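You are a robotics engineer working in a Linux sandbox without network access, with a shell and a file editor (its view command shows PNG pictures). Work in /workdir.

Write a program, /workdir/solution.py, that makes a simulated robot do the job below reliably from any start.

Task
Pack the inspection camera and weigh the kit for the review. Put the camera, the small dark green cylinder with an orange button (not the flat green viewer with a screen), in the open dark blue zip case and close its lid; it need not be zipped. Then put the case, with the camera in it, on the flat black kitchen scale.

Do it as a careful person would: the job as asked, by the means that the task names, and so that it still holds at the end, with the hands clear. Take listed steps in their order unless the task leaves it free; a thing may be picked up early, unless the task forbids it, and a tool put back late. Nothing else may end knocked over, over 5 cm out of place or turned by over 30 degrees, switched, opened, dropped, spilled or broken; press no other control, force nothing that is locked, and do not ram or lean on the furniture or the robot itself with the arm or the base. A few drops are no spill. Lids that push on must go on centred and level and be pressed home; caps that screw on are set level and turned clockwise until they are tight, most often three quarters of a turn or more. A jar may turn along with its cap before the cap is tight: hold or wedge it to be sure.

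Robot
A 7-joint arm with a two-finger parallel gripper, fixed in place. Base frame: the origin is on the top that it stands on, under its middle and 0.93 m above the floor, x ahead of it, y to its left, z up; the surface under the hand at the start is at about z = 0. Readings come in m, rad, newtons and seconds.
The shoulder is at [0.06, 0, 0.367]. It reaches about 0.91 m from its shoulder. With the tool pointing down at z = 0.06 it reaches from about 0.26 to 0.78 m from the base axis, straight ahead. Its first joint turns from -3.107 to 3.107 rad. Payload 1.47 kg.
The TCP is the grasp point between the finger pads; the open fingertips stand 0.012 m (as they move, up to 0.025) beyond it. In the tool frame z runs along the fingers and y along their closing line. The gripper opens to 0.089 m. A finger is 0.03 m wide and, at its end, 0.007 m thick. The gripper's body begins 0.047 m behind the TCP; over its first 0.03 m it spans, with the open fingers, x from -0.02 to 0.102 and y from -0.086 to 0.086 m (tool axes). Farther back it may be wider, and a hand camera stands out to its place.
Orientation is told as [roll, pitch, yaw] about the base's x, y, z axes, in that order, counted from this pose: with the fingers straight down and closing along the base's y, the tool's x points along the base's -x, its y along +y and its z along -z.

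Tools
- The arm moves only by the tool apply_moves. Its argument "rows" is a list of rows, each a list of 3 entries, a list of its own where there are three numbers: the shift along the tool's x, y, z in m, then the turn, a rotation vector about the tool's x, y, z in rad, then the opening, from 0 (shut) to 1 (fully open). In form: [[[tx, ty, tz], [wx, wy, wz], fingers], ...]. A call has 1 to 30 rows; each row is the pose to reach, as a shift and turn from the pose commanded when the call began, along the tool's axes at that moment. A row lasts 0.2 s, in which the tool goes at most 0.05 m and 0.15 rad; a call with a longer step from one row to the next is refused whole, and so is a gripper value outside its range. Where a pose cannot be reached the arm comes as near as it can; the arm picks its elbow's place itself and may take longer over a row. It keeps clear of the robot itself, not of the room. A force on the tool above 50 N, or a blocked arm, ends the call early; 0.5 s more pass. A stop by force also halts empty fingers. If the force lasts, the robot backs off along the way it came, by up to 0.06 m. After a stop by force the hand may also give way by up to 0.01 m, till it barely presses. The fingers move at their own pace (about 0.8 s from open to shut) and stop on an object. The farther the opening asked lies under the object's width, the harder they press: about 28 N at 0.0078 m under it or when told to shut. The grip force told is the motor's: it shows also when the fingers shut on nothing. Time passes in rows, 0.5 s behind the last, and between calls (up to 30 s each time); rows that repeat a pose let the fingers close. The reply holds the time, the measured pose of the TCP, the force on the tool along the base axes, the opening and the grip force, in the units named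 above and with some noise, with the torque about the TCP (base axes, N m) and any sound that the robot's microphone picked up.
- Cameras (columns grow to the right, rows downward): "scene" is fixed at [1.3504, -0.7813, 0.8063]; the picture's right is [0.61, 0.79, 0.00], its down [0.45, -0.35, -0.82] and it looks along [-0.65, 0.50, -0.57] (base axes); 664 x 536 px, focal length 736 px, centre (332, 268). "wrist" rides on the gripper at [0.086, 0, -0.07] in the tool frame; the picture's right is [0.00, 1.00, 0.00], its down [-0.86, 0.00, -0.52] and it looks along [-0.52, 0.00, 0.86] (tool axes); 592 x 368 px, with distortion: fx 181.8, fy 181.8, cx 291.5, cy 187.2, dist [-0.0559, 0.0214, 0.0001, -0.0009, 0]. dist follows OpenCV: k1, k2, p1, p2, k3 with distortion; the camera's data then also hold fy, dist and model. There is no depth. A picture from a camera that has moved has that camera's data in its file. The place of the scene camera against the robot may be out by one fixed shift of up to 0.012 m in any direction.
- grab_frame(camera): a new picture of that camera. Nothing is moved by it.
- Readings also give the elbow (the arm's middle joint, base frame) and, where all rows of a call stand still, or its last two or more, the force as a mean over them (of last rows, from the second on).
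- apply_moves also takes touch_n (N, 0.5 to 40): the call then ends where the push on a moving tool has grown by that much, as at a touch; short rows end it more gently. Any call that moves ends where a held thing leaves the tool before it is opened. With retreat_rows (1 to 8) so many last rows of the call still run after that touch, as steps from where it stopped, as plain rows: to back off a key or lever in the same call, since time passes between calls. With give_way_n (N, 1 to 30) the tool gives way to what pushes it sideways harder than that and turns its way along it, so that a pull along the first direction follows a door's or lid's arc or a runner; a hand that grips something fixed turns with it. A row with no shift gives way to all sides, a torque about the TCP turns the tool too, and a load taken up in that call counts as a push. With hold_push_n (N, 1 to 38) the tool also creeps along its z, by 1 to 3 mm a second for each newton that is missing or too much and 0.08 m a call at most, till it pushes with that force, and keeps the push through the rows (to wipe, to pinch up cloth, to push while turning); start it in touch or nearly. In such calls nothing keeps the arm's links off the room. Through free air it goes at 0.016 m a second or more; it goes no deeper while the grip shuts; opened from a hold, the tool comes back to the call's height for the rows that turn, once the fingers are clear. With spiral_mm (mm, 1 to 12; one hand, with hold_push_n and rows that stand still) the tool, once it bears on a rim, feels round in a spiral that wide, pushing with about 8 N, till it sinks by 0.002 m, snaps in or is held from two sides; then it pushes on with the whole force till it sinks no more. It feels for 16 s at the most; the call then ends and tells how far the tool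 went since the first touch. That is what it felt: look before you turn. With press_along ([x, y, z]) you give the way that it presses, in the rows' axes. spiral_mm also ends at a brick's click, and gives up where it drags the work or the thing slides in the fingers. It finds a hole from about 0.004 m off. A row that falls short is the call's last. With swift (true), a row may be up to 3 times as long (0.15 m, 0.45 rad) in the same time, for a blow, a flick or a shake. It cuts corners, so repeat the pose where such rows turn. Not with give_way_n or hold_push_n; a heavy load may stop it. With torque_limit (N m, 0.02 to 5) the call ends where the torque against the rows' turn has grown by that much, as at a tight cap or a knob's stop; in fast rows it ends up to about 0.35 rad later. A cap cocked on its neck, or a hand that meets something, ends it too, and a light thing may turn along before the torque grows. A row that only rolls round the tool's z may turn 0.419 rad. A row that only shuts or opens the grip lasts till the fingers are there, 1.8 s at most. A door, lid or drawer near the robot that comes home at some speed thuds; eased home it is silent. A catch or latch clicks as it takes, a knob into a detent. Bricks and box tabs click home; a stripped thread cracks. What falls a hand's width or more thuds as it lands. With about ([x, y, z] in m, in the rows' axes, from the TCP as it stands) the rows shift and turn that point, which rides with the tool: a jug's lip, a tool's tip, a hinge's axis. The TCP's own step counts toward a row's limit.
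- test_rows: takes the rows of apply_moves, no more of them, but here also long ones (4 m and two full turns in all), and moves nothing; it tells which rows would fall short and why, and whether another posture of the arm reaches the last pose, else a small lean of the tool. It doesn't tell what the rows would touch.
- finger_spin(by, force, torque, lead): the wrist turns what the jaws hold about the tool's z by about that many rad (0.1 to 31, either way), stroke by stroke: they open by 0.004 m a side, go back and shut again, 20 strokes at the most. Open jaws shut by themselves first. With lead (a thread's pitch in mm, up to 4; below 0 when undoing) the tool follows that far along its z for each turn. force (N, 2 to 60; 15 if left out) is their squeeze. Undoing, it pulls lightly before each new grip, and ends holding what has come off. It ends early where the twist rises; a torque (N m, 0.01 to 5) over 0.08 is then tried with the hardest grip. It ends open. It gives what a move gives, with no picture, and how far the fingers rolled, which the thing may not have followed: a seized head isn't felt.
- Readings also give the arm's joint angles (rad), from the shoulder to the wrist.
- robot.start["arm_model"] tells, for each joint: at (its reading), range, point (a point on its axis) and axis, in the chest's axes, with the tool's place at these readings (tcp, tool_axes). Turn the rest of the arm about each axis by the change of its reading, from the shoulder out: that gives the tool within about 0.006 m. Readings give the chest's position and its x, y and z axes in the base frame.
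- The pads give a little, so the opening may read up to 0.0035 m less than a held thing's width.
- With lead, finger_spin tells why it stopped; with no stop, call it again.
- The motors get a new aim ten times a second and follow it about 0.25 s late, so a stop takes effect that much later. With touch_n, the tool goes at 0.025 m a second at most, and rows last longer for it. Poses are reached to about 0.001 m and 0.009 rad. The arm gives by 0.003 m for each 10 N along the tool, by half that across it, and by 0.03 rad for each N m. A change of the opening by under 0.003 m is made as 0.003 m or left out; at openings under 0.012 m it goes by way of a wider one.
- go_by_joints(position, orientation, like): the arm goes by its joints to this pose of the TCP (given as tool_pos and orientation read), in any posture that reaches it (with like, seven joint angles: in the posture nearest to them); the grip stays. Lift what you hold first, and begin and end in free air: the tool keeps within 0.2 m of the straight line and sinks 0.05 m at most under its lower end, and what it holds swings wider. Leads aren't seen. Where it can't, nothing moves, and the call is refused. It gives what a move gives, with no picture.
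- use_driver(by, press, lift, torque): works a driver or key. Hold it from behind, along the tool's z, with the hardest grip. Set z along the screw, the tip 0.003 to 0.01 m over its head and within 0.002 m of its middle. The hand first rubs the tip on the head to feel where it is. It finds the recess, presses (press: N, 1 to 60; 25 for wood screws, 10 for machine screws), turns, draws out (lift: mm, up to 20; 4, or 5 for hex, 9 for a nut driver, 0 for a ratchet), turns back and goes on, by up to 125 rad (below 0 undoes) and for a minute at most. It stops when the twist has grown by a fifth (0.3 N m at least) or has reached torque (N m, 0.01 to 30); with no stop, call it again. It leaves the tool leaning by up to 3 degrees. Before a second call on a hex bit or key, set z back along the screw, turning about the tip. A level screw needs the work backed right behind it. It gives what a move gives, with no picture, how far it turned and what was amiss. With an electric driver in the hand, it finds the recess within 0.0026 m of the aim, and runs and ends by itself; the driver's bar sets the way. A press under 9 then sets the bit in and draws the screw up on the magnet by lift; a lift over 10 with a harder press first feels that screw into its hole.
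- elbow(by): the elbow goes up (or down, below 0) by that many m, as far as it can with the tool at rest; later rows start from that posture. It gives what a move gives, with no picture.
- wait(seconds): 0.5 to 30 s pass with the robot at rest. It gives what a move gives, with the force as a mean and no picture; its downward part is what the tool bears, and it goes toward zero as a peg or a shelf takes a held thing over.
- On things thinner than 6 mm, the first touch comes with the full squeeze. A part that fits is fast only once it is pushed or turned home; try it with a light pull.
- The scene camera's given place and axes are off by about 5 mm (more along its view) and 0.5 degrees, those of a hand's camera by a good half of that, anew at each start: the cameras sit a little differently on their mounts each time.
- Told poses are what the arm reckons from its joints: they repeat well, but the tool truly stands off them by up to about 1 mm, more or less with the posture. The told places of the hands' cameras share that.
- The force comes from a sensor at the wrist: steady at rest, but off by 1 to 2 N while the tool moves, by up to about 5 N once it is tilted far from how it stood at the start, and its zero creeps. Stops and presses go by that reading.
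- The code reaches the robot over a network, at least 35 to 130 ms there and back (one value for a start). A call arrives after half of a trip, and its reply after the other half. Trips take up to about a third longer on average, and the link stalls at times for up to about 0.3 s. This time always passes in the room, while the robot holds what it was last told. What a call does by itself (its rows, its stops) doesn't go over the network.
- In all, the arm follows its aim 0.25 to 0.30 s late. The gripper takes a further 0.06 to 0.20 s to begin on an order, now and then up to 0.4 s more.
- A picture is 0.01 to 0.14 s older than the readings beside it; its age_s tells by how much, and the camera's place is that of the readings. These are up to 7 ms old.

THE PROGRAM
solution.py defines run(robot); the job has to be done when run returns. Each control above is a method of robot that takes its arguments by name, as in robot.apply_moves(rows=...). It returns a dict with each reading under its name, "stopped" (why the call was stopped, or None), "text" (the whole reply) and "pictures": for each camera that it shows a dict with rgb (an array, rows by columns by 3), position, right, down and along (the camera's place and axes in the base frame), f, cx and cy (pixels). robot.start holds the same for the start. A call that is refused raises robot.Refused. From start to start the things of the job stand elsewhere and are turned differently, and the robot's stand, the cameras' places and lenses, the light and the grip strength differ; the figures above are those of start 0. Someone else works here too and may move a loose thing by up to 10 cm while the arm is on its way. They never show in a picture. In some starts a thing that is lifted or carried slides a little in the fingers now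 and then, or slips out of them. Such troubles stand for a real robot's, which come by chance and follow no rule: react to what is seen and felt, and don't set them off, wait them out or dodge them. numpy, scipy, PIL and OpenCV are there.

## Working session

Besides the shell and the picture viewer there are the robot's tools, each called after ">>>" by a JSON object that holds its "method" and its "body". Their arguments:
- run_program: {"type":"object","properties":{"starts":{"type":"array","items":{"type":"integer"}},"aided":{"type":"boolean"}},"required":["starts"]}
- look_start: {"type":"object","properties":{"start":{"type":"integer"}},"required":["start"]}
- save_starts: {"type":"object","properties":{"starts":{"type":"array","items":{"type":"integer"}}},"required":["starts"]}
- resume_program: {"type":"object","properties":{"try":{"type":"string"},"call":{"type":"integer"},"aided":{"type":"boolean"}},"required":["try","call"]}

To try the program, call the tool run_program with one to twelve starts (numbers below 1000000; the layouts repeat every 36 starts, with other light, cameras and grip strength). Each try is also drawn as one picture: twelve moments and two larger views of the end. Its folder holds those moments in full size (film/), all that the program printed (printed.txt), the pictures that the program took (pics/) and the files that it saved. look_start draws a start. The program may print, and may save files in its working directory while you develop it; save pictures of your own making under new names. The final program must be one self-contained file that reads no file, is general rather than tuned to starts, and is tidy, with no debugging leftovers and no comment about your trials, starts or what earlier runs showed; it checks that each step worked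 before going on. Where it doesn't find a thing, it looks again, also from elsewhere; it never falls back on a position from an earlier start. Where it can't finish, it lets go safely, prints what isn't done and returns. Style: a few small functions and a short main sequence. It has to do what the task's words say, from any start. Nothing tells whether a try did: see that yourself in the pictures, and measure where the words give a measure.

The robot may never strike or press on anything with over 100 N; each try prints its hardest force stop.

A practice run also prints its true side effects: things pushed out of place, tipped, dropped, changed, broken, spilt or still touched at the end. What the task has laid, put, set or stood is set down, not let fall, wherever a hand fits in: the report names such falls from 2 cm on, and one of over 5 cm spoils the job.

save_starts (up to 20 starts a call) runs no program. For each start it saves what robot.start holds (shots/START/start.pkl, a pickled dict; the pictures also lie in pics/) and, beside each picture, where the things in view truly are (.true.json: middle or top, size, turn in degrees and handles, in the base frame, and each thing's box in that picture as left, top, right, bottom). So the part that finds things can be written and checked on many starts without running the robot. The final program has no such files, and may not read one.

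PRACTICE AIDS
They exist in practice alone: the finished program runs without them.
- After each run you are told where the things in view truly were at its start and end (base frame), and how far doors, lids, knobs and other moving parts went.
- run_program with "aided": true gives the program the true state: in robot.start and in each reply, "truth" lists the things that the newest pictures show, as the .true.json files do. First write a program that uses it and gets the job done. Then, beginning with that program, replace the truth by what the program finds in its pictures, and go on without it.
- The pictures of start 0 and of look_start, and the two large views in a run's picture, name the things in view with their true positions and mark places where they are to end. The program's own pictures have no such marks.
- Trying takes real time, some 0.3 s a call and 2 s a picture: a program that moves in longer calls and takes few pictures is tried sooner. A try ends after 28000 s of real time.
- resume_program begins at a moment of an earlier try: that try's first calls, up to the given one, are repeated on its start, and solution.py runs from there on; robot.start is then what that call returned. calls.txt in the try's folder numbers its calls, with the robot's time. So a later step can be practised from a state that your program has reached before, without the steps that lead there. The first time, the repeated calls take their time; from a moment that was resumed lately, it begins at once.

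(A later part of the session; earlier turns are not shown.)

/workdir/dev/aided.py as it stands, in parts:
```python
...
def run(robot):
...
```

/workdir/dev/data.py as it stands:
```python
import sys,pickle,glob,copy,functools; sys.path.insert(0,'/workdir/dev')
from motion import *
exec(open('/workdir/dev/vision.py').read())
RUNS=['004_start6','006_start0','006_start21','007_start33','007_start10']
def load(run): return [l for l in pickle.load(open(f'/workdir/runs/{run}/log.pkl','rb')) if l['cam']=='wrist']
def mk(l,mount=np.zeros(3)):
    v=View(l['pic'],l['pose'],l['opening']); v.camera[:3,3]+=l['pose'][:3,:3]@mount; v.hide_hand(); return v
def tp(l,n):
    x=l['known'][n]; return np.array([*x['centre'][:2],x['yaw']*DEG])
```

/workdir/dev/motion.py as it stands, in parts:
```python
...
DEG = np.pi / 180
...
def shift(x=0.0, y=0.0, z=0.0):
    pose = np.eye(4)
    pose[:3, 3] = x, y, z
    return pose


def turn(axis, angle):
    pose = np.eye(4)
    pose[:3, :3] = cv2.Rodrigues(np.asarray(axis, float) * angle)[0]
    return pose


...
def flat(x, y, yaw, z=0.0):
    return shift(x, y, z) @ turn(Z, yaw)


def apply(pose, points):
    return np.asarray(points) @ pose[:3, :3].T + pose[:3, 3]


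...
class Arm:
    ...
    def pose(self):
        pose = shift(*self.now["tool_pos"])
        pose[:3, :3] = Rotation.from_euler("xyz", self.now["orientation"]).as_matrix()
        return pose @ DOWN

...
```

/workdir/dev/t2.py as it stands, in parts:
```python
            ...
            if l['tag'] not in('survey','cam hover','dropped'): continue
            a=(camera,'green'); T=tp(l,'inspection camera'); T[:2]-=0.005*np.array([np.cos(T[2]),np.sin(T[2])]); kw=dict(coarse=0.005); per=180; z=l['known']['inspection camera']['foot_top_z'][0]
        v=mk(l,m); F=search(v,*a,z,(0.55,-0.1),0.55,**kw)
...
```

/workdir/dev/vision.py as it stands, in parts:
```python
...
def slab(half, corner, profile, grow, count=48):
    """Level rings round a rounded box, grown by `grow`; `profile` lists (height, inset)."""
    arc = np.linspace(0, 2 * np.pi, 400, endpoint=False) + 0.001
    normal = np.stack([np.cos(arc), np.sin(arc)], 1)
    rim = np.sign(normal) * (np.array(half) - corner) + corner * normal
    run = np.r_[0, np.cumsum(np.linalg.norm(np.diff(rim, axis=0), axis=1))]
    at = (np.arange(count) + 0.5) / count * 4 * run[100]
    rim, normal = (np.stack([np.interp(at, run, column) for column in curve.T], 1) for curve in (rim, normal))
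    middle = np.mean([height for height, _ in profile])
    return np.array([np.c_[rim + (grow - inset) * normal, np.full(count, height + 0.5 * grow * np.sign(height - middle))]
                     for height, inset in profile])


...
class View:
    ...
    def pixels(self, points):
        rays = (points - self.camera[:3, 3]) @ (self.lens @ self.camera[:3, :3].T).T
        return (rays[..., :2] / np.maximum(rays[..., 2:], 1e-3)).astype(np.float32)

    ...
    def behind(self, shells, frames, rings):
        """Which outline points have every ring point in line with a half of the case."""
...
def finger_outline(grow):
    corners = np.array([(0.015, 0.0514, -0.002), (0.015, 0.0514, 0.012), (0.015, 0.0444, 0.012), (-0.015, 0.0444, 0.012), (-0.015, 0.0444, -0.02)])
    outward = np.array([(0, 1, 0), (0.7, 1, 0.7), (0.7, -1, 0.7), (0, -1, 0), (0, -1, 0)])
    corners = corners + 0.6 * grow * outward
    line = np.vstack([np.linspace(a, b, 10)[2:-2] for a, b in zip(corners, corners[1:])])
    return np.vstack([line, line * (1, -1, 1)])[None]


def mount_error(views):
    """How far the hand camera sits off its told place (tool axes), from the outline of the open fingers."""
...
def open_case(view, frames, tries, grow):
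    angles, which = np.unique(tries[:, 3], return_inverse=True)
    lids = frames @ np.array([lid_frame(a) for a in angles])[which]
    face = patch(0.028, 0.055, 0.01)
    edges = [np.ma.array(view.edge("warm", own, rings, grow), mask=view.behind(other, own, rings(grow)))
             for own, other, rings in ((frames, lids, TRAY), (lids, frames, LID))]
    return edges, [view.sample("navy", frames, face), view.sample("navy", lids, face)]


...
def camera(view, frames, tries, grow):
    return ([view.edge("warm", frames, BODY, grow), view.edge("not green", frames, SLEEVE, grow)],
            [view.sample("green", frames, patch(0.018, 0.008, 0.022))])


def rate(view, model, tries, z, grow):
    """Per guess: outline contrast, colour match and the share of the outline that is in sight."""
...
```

View /workdir/dev/a.png

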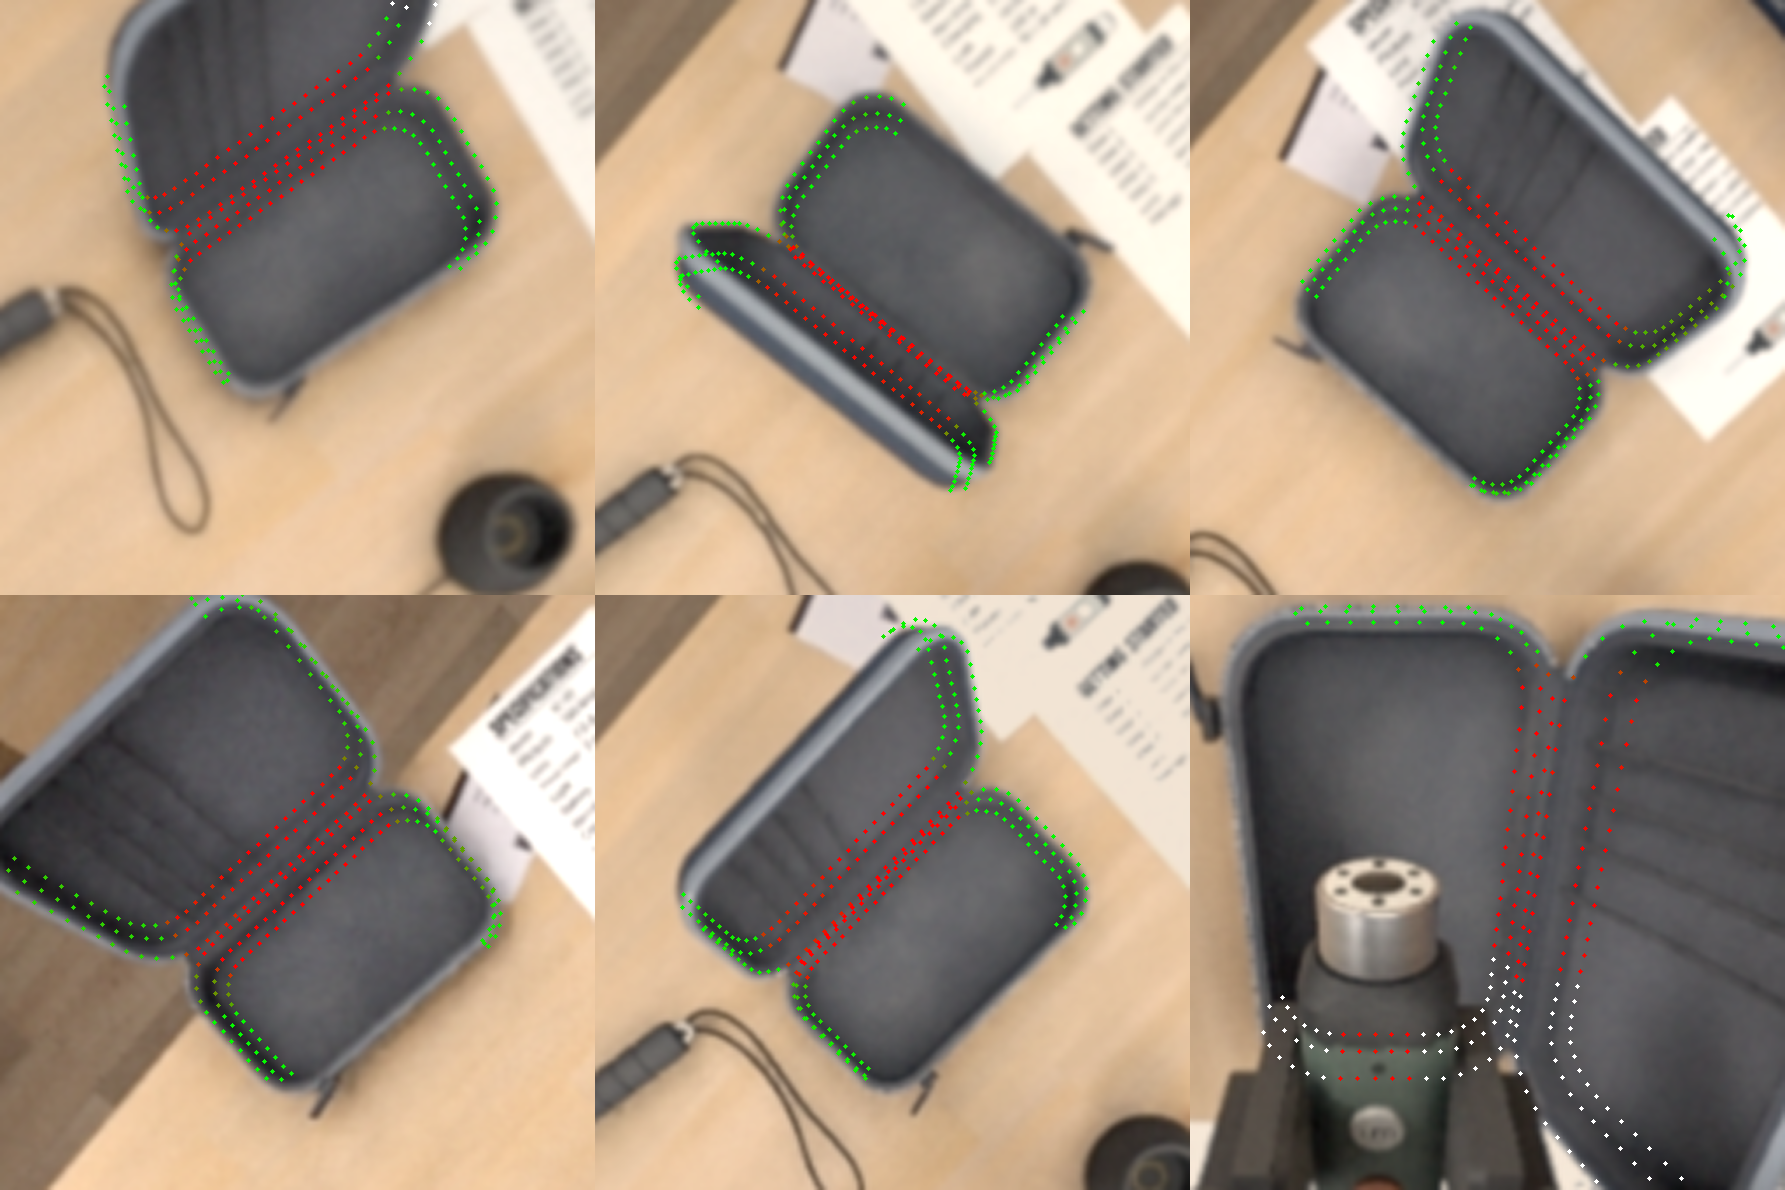

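```bash
cd /workdir; python - <<'E'
s=open('dev/vision.py').read()
s=s.replace("np.linspace(0, 2 * np.pi, 400, endpoint=False) + 0.001","np.linspace(0, 2 * np.pi, 401) + 0.001").replace("/ count * 4 * run[100]","/ count * run[-1]")
s=s.replace("mask=view.behind(other, own, rings(grow)))","mask=view.behind(other, own, rings(grow)) | (rings(0)[1, :, 0] < -0.036))")
open('dev/vision.py','w').write(s)
E
cd dev; python t2.py open; python t2.py shut
```

```text
start6  survey      OK [0.71 0.87 0.94 0.74] [-0.2  3.1  0.3 -4.3] | [0.47 0.54 0.93 0.7 ] [ -5. -19. -77.  17.] 1s
start6  survey      OK [0.85 0.97 0.88 1.  ] [ 0.4  0.8  0.4 -1.7] | [0.61 0.73 0.83 1.  ] [ -75.   -5. -176.   15.] 1s
start6  survey      OK [0.69 0.94 0.9  0.68] [ 0.1 -0.   0.2 -1.1] | [0.58 0.76 0.86 0.76] [-84.   8. 176.  71.] 1s
start6  cam at      None | [0.15 0.53 0.35 0.27] [ 304. -283.   69.    0.] 1s
start6  drop hover  None | [0.57 1.   0.75 0.62] [-94.   0. 177. -41.] 1s
start6  drop at     None | [0.41 0.86 0.73 0.34] [-84.   1. 175. -10.] 1s
start6  dropped     None | [0.46 0.82 0.66 0.71] [-112.    2.  176.  -27.] 1s
start6  shut hover  OK [0.64 0.93 0.78 0.8 ] [-1.3  2.   1.1 -1.3] | [0.36 0.66 0.74 0.3 ] [-31. 298.  84. -17.] 1s
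start0  survey      OK [0.44 0.88 0.72 0.43] [-2.4 -3.2  0.4 -2.8] | [0.3  0.97 0.58 0.2 ] [258. -61. 173.   0.] 1s
start0  survey      OK [0.83 0.9  0.92 1.  ] [ 5.5 -0.7  1.9  4.2] | [0.62 0.66 0.94 1.  ] [-32.  24.  99.  -6.] 1s
start0  survey      OK [0.81 0.97 0.84 1.  ] [ 0.2  1.2  0.6 -1.3] | [0.36 0.53 0.69 1.  ] [-15. -32. -87.  -9.] 1s
start0  drop hover  OK [0.49 0.92 0.63 0.73] [ 1.   2.9  0.6 -0.9] | [0.4  0.87 0.89 0.1 ] [ 342. -165.   -0.   12.] 1s
start0  dropped     OK [0.54 0.96 0.61 0.85] [1.7 1.7 0.4 2.1] | [0.43 0.93 0.95 0.09] [ 344. -164.   -2.   11.] 1s
start0  shut hover  OK [0.45 0.87 0.66 0.6 ] [-0.8  1.4  2.7 -2.1] | [0.35 0.84 0.64 0.33] [291. -22.  94.   0.] 1s
start21 survey      None | [0.47 0.65 0.87 0.59] [-137.   -4. -172.  -15.] 1s
start21 survey      OK [0.58 0.65 0.92 0.93] [  0.8   2.6 -16.6  -9.7] | [0.35 0.47 0.75 1.  ] [-31. -40. -72.   6.] 1s
start21 survey      OK [0.89 0.94 0.94 1.  ] [ 1.2  1.7 -0.8 -1.5] | [0.57 0.62 0.91 1.  ] [-32. -29. -95.   5.] 1s
start21 drop hover  None | [0.41 0.66 0.71 0.65] [-116.    3.  178.  -26.] 1s
start21 dropped     None | [0.49 0.68 0.75 0.89] [-30. -35. -84.  22.] 1s
start21 shut hover  None | [0.35 0.72 0.69 0.33] [-271.  -32.   -3.    0.] 1s
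start33 survey      None | [0.4  0.65 0.83 0.35] [ 95. 322. -93.  21.] 1s
start33 survey      OK [0.57 0.8  0.92 0.55] [-3.1 -0.8 -0.3  9.3] | [0.51 0.75 0.93 0.45] [ -28.  -26. -106.    5.] 1s
start33 survey      OK [0.78 0.86 0.91 1.  ] [-0.9 -0.8 -0.3 -2.8] | [0.8  0.89 0.9  1.  ] [-95.   1. 179. -47.] 2s
start33 drop hover  OK [0.48 0.88 0.66 0.7 ] [ 3.7 -2.4 -0.3 12. ] | [0.65 0.9  0.88 0.67] [-114.    2.  175.  -22.] 1s
start33 dropped     None | [0.52 0.64 0.89 0.79] [-126.   15.  163.   -4.] 1s
start33 shut hover  None | [0.37 0.52 0.76 0.65] [-32.  30.  96.   4.] 1s
start10 survey      OK [0.4  0.93 0.69 0.33] [ 3.4 -0.3  2.9 -0.5] | [0.58 0.94 0.93 0.4 ] [-30.  29.  95. -11.] 1s
start10 survey      OK [0.67 0.78 0.9  0.91] [-0.8  0.8  0.  -2.4] | [0.55 0.62 0.89 1.  ] [-120.  -14. -165.  -14.] 1s
start10 survey      OK [0.86 0.97 0.89 1.  ] [ 1.1 -1.8  0.3 -1.6] | [0.68 0.79 0.85 1.  ] [ -76.   -3. -179.   78.] 1s
start10 drop hover  None | [0.61 1.   0.78 0.64] [-95.   1. 175. -44.] 1s
start10 dropped     None | [0.47 0.72 0.74 0.71] [-112.    3.  174.  -28.] 1s
start10 shut hover  None | [0.41 0.65 0.74 0.64] [-16. 374.  91.   8.] 1s
start6  shut        OK [0.93 0.98 0.94 1.  ] [-0.4  0.5  0.2] | [0.29 0.96 0.47 0.38] [-24. 317. -90.] 0s
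start6  grip hover  OK [0.93 0.99 0.94 1.  ] [ 1.9 -2.3  0.6] | [0.42 0.56 0.75 1.  ] [  2. -33.   2.] 0s
start6  grip near   OK [0.88 0.97 0.94 0.94] [ 0.1 -2.9  0. ] None 0s
start6  gripped     OK [0.54 0.92 0.96 0.31] [ 4.7 -1.2 -3.8] | [0.46 0.71 0.94 0.29] [-14.   1.  21.] 0s
start6  on scale    OK [0.45 0.72 0.88 0.33] [11.8 -1.5  4.4] | [0.38 0.43 0.93 0.38] [ 17. -12. -52.] 0s
start6  end         OK [0.63 0.66 0.95 1.  ] [-1.1 -1.7 -1.1] | [0.37 0.46 0.81 1.  ] [19. -1. 24.] 0s
start0  shut        OK [0.96 0.98 0.98 1.  ] [-3.1  0.3  0. ] None 0s
start0  grip hover  OK [0.93 0.98 0.94 1.  ] [-1.2  1.   0.2] | [0.27 0.33 0.83 1.  ] [  9.  -3. -28.] 0s
start0  grip near   OK [0.78 0.98 0.94 0.73] [0.3 0.1 0.2] None 0s
start0  end         OK [0.66 0.7  0.94 1.  ] [-2.   0.4 -0. ] | [0.36 0.44 0.82 1.  ] [15.  6. 26.] 0s
start21 shut        OK [0.84 0.97 0.94 0.85] [-1.1  1.9 -0.9] | [0.33 0.4  0.82 0.6 ] [ 22.  42. -74.] 0s
start21 grip hover  OK [0.93 0.98 0.94 1.  ] [-0.1  0.3 -0.7] None 0s
start21 grip near   OK [0.81 0.99 0.95 0.77] [-1.3  0.5 -0.7] | [0.49 0.61 0.93 0.58] [-2. 24.  4.] 0s
start21 end         OK [0.63 0.65 0.97 1.  ] [-3.9 -0.4 -1.5] | [0.43 0.58 0.9  0.44] [  88. -151.   10.] 0s
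start33 shut        OK [0.81 0.92 0.94 0.9 ] [ 1.6 -0.2 -0.2] | [0.45 0.51 0.97 0.58] [-31. -36. -81.] 0s
start33 grip hover  OK [0.9  0.96 0.94 1.  ] [ 0.8  0.3 -0.1] None 0s
start33 grip near   OK [0.8  0.96 0.95 0.79] [-1.3  1.2 -0.5] None 0s
start33 end         OK [0.57 0.59 0.97 1.  ] [-3.7  0.1  0.1] | [0.35 0.42 0.83 0.9 ] [-209.  -46.   88.] 0s
start10 shut        OK [0.9  0.98 0.94 0.96] [1.  0.1 0. ] None 0s
start10 grip hover  OK [0.93 0.99 0.94 1.  ] [-1.1 -2.1  0. ] None 0s
start10 grip near   OK [0.86 0.97 0.94 0.9 ] [-0.3 -2.2 -0.7] | [0.33 0.39 0.85 0.79] [ 17. -12. -29.] 0s
```

```bash
cd /workdir/dev; python t2.py scale | grep -v "None None" | cut -c1-120; python t2.py cam | cut -c1-120
```

```text
start6  survey      OK [0.92 0.94 0.98 1.  ] [-1.2  0.   0.7] | [0.27 0.38 0.7  0.6 ] [ 228. -218. -177.] 0s
start6  survey      OK [0.68 0.8  0.85 1.  ] [ 2.5 -3.7 -0.5] | [0.25 0.63 0.51 0.38] [-256.  -51.  -84.] 0s
start6  survey      OK [0.8  0.86 0.97 0.92] [ 2.9 -1.4 -0.2] | [0.15 0.7  0.24 0.69] [ 221. -265.  -10.] 0s
start6  cam at      None | [0.2  0.5  0.48 0.17] [523.  96.  25.] 0s
start6  drop hover  None | [0.29 0.43 0.7  0.62] [ 188. -300.  -83.] 0s
start6  drop at     None | [0.26 0.35 0.7  0.46] [ 215. -277.  -94.] 0s
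start6  dropped     None | [0.28 0.71 0.42 0.9 ] [ 230. -260.  180.] 0s
start6  shut hover  OK [0.77 0.87 0.97 0.83] [-0.1 -2.1  1.3] | [0.4  0.7  0.68 0.6 ] [  1.  54. 179.] 0s
start6  shut        OK [0.84 0.87 0.97 1.  ] [ 0.4 -2.  -0.4] | [0.07 0.58 0.14 0.77] [-14.  11. -87.] 0s
start6  grip hover  None | [0.31 0.69 0.59 0.42] [200.  97. 100.] 0s
start6  grip near   None | [0.29 0.71 0.57 0.31] [184.   9. 173.] 0s
start6  gripped     None | [0.28 0.58 0.6  0.4 ] [ 208. -197.  -76.] 0s
start6  on scale    OK [0.41 0.73 0.65 0.71] [-3.3  2.   1. ] | [0.23 0.17 0.68 0.23] [-70. -15. -86.] 0s
start6  end         OK [0.66 0.82 0.8  1.  ] [-1.6  2.5 -0.1] | [0.21 0.54 0.43 0.54] [-128. -246.  -90.] 0s
start0  survey      OK [0.41 0.89 0.67 0.42] [ 0.1 -1.3  0.9] | [0.24 0.34 0.64 0.52] [ 3. 31. 60.] 0s
start0  survey      OK [0.92 0.94 0.97 1.  ] [1.3 0.2 0.3] | [0.19 0.28 0.67 1.  ] [-23. -12.  43.] 0s
start0  survey      OK [0.75 0.83 0.9  1.  ] [4.  2.1 1.1] | [0.07 0.5  0.14 0.79] [  5. -38.  -0.] 0s
start0  drop hover  None | [0.3  0.45 0.7  0.71] [251. 287. -71.] 0s
start0  dropped     None | [0.22 0.6  0.46 0.44] [312. -59.  -7.] 0s
start0  shut hover  None | [0.23 0.47 0.52 0.58] [248. 287. -66.] 0s
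start0  shut        None | [0.2  0.51 0.47 0.17] [ 21. 235.  27.] 0s
start0  grip hover  None | [0.29 0.97 0.51 0.29] [316. -37. -70.] 0s
start0  grip near   None | [0.24 0.36 0.62 0.21] [207. 215.  -0.] 0s
start0  end         OK [0.57 0.74 0.78 1.  ] [1.3 1.  0.5] | [0.29 0.52 0.61 0.6 ] [ 160. -198.  100.] 0s
start21 survey      OK [0.47 0.72 0.9  0.4 ] [2.6 4.9 0.4] | [0.34 0.58 0.7  0.48] [ 138. -345.   16.] 0s
start21 survey      OK [0.89 0.92 0.97 1.  ] [ 0.5  1.1 -0.1] | [0.3  0.65 0.58 0.52] [-182. -109.  -83.] 0s
start21 survey      OK [0.77 0.8  0.97 1.  ] [ 4.3 -0.2  0.7] | [0.25 0.43 0.58 0.62] [-129.  -97. -122.] 0s
start21 drop hover  None | [0.38 0.6  0.68 0.77] [ 180. -337.   13.] 0s
start21 dropped     None | [0.2  0.59 0.42 0.48] [ -33. -341.  -51.] 0s
start21 shut hover  None | [0.25 0.4  0.62 0.6 ] [ 197. -320.  -70.] 0s
start21 shut        None | [0.13 0.23 0.37 0.35] [ 242. -228.   79.] 0s
start21 grip hover  None | [0.21 0.71 0.45 0.25] [ -40. -233. -179.] 0s
start21 grip near   None | [0.23 0.37 0.59 0.5 ] [ 223. -254. -170.] 0s
start21 end         OK [0.6  0.71 0.84 1.  ] [0.2 1.6 0. ] | [0.18 0.25 0.56 0.52] [-163.  -64. -108.] 0s
start33 survey      OK [0.63 0.79 0.96 0.67] [ 3.2  0.3 -3. ] | [0.27 0.41 0.67 0.56] [ -14.   44. -163.] 0s
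start33 survey      OK [0.91 0.94 0.97 1.  ] [-2.5 -0.7 -0.4] | [0.39 0.69 0.68 0.6 ] [-507. -204. -102.] 0s
start33 survey      OK [0.73 0.8  0.91 1.  ] [-8.4 -5.4  0.2] | [0.26 0.49 0.57 0.62] [-58. 229. 165.] 0s
start33 drop hover  None | [0.27 0.39 0.69 0.71] [-536.  -92.   84.] 0s
start33 dropped     None | [0.32 0.84 0.63 0.23] [-565.   41.   -2.] 0s
start33 shut hover  None | [0.24 0.33 0.66 0.4 ] [-500. -289.   78.] 0s
start33 shut        None | [0.22 0.3  0.59 0.33] [-498. -287.  -90.] 0s
start33 grip hover  None | [0.13 0.15 0.46 0.42] [-482. -284.  -87.] 0s
start33 grip near   None | [0.22 0.23 0.6  0.25] [-454. -288.   23.] 0s
start33 end         OK [0.63 0.72 0.89 0.96] [ 0.6  0.6 -0.3] | [0.28 0.63 0.52 0.58] [ -90. -210.  -92.] 0s
start10 survey      None | [0.2  0.41 0.49 0.6 ] [-355. -783. -163.] 0s
start10 survey      OK [0.89 0.95 0.94 1.  ] [-0.4 -1.6 -0.3] | [0.21 0.28 0.65 0.62] [-286. -240.   59.] 0s
start10 survey      OK [0.19 0.83 0.23 0.94] [-1.8 -4.5  0.1] | [0.24 0.46 0.57 0.33] [-95. 205. 105.] 0s
start10 drop hover  OK [0.54 0.84 0.92 0.42] [-1.7 -1.3 -0.1] | [0.4  0.84 0.69 0.42] [ -2.  -1. 180.] 0s
start10 dropped     None | [0.29 0.7  0.44 0.9 ] [-348. -227.   85.] 0s
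start10 shut hover  OK [0.54 0.87 0.8  0.56] [-4.1 -2.1 -0.7] | [0.45 0.88 0.68 0.56] [ -4.  -2. 179.] 0s
start10 shut        None | [0.28 0.5  0.62 0.56] [-47. 213.  78.] 0s
start10 grip hover  None | [0.3  0.66 0.59 0.42] [  12. -241.   -1.] 0s
start10 grip near   None | [0.28 0.71 0.57 0.33] [ -72. -214.   79.] 0sTraceback (most recent call last):
  File "/workdir/dev/t2.py", line 24, in <module>
    v=mk(l,m); F=search(v,*a,z,(0.55,-0.1),0.55,**kw)
                 ~~~~~~^^^^^^^^^^^^^^^^^^^^^^^^^^^^^^
  File "<string>", line 185, in search
  File "<string>", line 66, in sample
cv2.error: OpenCV(4.12.0) /io/opencv/modules/imgproc/src/imgwarp.cpp:1713: error: (-215:Assertion failed) dst.cols < SHRT_MAX && dst.rows < SHRT_MAX && src.cols < SHRT_MAX && src.rows < SHRT_MAX in function 'remap'
```

```bash
cd /workdir/dev; cat > t4.py <<'E'
from data import *
from scipy.optimize import minimize
np.set_printoptions(suppress=True,precision=2,linewidth=200)
for run in RUNS:
    L=load(run); m=mount_error([mk(l) for l in L if l['opening']>0.087][:3])
    items=[]; shut=False
    for l in L:
        shut|=l['tag']=='shut'; v=mk(l,m); names=[x['name'] for x in l['truth']]
        if l['tag'] in('tolerance','lifted','over scale','grip at','gripped','on scale','drop at','cam at'): continue
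        for model,n in ((scale,'kitchen scale'),(shut_case if shut else open_case,'zip case')):
            T=tp(l,n)
            if n not in names or (l['tag']=='end' and n=='zip case'): continue
            if model is open_case: T=np.r_[T,l['known']['zip case lid']['now']*DEG]
            c,_,seen=rate(v,model,T[None],0,0.006)
            if seen[0]>0.6 and c[0]>0.6: items.append((v,model,T,v.camera.copy()))
    def cost(p,g):
        s=0
        for v,model,T,C in items:
            D=shift(*(p[:3]/1000)); v.camera=C@turn(p[3:6],DEG); v.camera[:3,3]+=v.pose[:3,:3]@p[:3]/1000
            s+=rate(v,model,T[None],0,g)[0][0]
        return -s/len(items)
    res=[]
    for n in (3,6):
        p=np.zeros(n)
        for g in (0.004,0.002,0.0012):
            f=lambda q:cost(np.r_[q,np.zeros(6-n)],g)
            r=minimize(f,p,method='Nelder-Mead',options=dict(initial_simplex=np.vstack([p,p+np.diag([1.5,1.5,1.5,.4,.4,.4][:n])]),xatol=0.03,fatol=1e-4)); p=r.x
        res.append(f"{p} {r.fun:.3f}")
    print(run,len(items),'finger',m*1000,'base %.3f'%cost(np.zeros(6),0.0012),*res)
E
python t4.py
```

```text
004_start6 15 finger [-3.25 -1.81  1.81] base -0.580 [-0.16  1.02 -2.67] -0.660 [-0.57  1.39 -3.01  0.12 -0.1  -0.03] -0.663
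006_start0 10 finger [-0.38 -0.56  4.94] base -0.643 [-0.19  0.17 -2.92] -0.743 [ 0.23 -0.26 -2.7  -0.13  0.07  0.01] -0.744
006_start21 10 finger [-1.81  1.63  5.81] base -0.577 [ 1.62 -0.91 -2.65] -0.672 [ 1.02 -0.81 -2.57  0.13  0.04 -0.3 ] -0.684
007_start33 11 finger [-0.38  1.25  0.75] base -0.519 [ 0.86  0.29 -3.3 ] -0.571 [ 0.67 -2.25 -2.78  0.08  0.59  0.19] -0.627
007_start10 10 finger [0.   0.56 1.44] base -0.647 [ 0.58  0.51 -2.14] -0.712 [-2.32 -0.45 -2.84  0.68  0.18 -0.07] -0.744
```

```bash
cd /workdir; python - <<'E'
s=open('dev/vision.py').read()
s=s.replace("corners = corners + 0.6 * grow * outward","corners = corners + 0.6 * grow * outward + (0.0005, 0, -0.0027)")
open('dev/vision.py','w').write(s)
E
cd dev; sed -i 's/kw=dict(coarse=0.005)/kw=dict(coarse=0.006)/' t2.py; python t2.py cam | cut -c1-120
```

```text
start6  survey      None | [0.29 0.43 0.66 1.  ] [508. -98. -13.] 0s
start6  survey      None | [0.3  0.62 0.56 0.61] [634.  72.  79.] 0s
start6  survey      None | [0.57 0.59 0.98 1.  ] [-132.  207.    3.] 0s
start6  cam hover   None | [0.5  0.59 0.88 0.88] [-126.  230.  -66.] 0s
start6  dropped     OK [0.13 0.27 0.46 1.  ] [ -7.8  -2.9 -15.7] | [0.12 0.21 0.55 1.  ] [-4. -8. 28.] 0s
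start0  survey      None | [0.47 0.48 0.98 0.98] [-210.  196.    3.] 0s
start0  survey      None | [0.27 0.49 0.55 1.  ] [ 576. -256.   66.] 0s
start0  survey      None | [0.18 0.48 0.38 1.  ] [ 573. -262.   63.] 0s
start0  cam hover   OK [0.62 0.87 0.72 1.  ] [0.6 0.7 0. ] | [0.49 0.54 0.9  0.97] [-122.  218.   85.] 0s
start0  dropped     None | [0.23 0.35 0.66 1.  ] [-226.  132.  -27.] 0s
start21 survey      None | [0.46 0.48 0.98 0.86] [-174.  224.    5.] 0s
start21 survey      None | [0.27 0.42 0.65 1.  ] [ 564. -174.  -15.] 0s
start21 survey      None | [0.18 0.36 0.49 0.89] [630.  74.  81.] 0s
start21 cam hover   None | [0.35 0.46 0.77 1.  ] [-126.  233.  -48.] 0s
start21 dropped     None | [0.34 0.44 0.8  0.67] [273.  78.  38.] 0s
start33 survey      None | [0.51 0.53 0.98 0.97] [-147.  224.    9.] 0s
start33 survey      None | [0.28 0.47 0.59 1.  ] [ 438. -241.   86.] 0s
start33 survey      None | [0.24 0.43 0.56 1.  ] [ 442. -215.   88.] 0s
start33 cam hover   None | [0.5  0.65 0.89 0.66] [-130.  230.  -55.] 0s
start33 dropped     OK [0.14 0.31 0.45 1.  ] [-6.1 15.3  2.9] | [0.15 0.22 0.69 1.  ] [ -3.   7. -28.] 0s
start10 survey      None | [0.42 0.44 0.94 1.  ] [-281.  206.  -33.] 0s
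start10 survey      None | [0.21 0.4  0.52 1.  ] [ 443. -211.   86.] 0s
start10 survey      None None 0s
start10 cam hover   None | [0.41 0.45 0.95 0.64] [-135.  230.  -50.] 0s
start10 dropped     None | [0.11 0.25 0.45 1.  ] [ -5.  -4. -23.] 0s
```

```bash
cd /workdir/dev; cat > t5.py <<'E'
from data import *
rows=[]
for run in RUNS:
    L=load(run); m=mount_error([mk(l) for l in L if l['opening']>0.087][:3]); row=[]
    for tag in ('survey','cam hover','dropped'):
        l=[l for l in L if l['tag']==tag][0]; v=mk(l,m); c=l['known']['inspection camera']; F=flat(*tp(l,'inspection camera'),c['foot_top_z'][0])
        y,x=np.meshgrid(np.arange(-0.03,0.03,0.0004),np.arange(-0.055,0.055,0.0004),indexing='ij')
        uv=v.pixels(apply(F,np.stack([x,y,0*x+0.018],-1)))
        im=cv2.remap(v.rgb,uv,None,cv2.INTER_LINEAR); r,g,b=im.transpose(2,0,1)
        row+= [np.clip(im[...,::-1],0,1)**0.7, np.dstack([np.clip(0.5+(g-(r+b)/2)*8,0,1),np.clip(0.5+(g-np.maximum(r,b))*8,0,1),np.clip(0.5+(g-r)*4,0,1)])[...,[1,1,1]]]
        print(run,tag,'sleeve',im[55:62,90:160].reshape(-1,3).mean(0).round(3),im[88:95,90:160].reshape(-1,3).mean(0).round(3),'out',im[10:20].reshape(-1,3).mean(0).round(3))
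    rows.append(np.hstack(row))
cv2.imwrite('a.png',(np.vstack(rows)*255).astype('u1'))
E
python t5.py
```

```text
004_start6 survey sleeve [0. 0. 0.] [0. 0. 0.] out [0.062 0.057 0.052]
004_start6 cam hover sleeve [0.263 0.28  0.241] [0.24  0.25  0.208] out [0.589 0.459 0.339]
004_start6 dropped sleeve [0.496 0.505 0.451] [0.306 0.341 0.296] out [0.223 0.191 0.169]
006_start0 survey sleeve [0.353 0.352 0.3  ] [0.273 0.283 0.24 ] out [0.672 0.537 0.407]
006_start0 cam hover sleeve [0.315 0.35  0.301] [0.419 0.427 0.375] out [0.702 0.555 0.415]
006_start0 dropped sleeve [0.341 0.379 0.33 ] [0.322 0.347 0.307] out [0.215 0.221 0.213]
006_start21 survey sleeve [0.341 0.361 0.314] [0.343 0.359 0.31 ] out [0.715 0.575 0.438]
006_start21 cam hover sleeve [0.253 0.273 0.234] [0.211 0.226 0.185] out [0.572 0.449 0.334]
006_start21 dropped sleeve [0.231 0.256 0.224] [0.412 0.42  0.377] out [0.24  0.209 0.182]
007_start33 survey sleeve [0.483 0.491 0.439] [0.331 0.356 0.307] out [0.754 0.601 0.463]
007_start33 cam hover sleeve [0.333 0.359 0.321] [0.238 0.257 0.217] out [0.573 0.444 0.334]
007_start33 dropped sleeve [0.272 0.308 0.266] [0.334 0.372 0.325] out [0.143 0.143 0.153]
007_start10 survey sleeve [0.303 0.322 0.277] [0.372 0.362 0.314] out [0.708 0.563 0.427]
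007_start10 cam hover sleeve [0.288 0.309 0.265] [0.244 0.258 0.215] out [0.619 0.485 0.36 ]
007_start10 dropped sleeve [0.485 0.49  0.439] [0.271 0.299 0.264] out [0.2   0.177 0.162]
```

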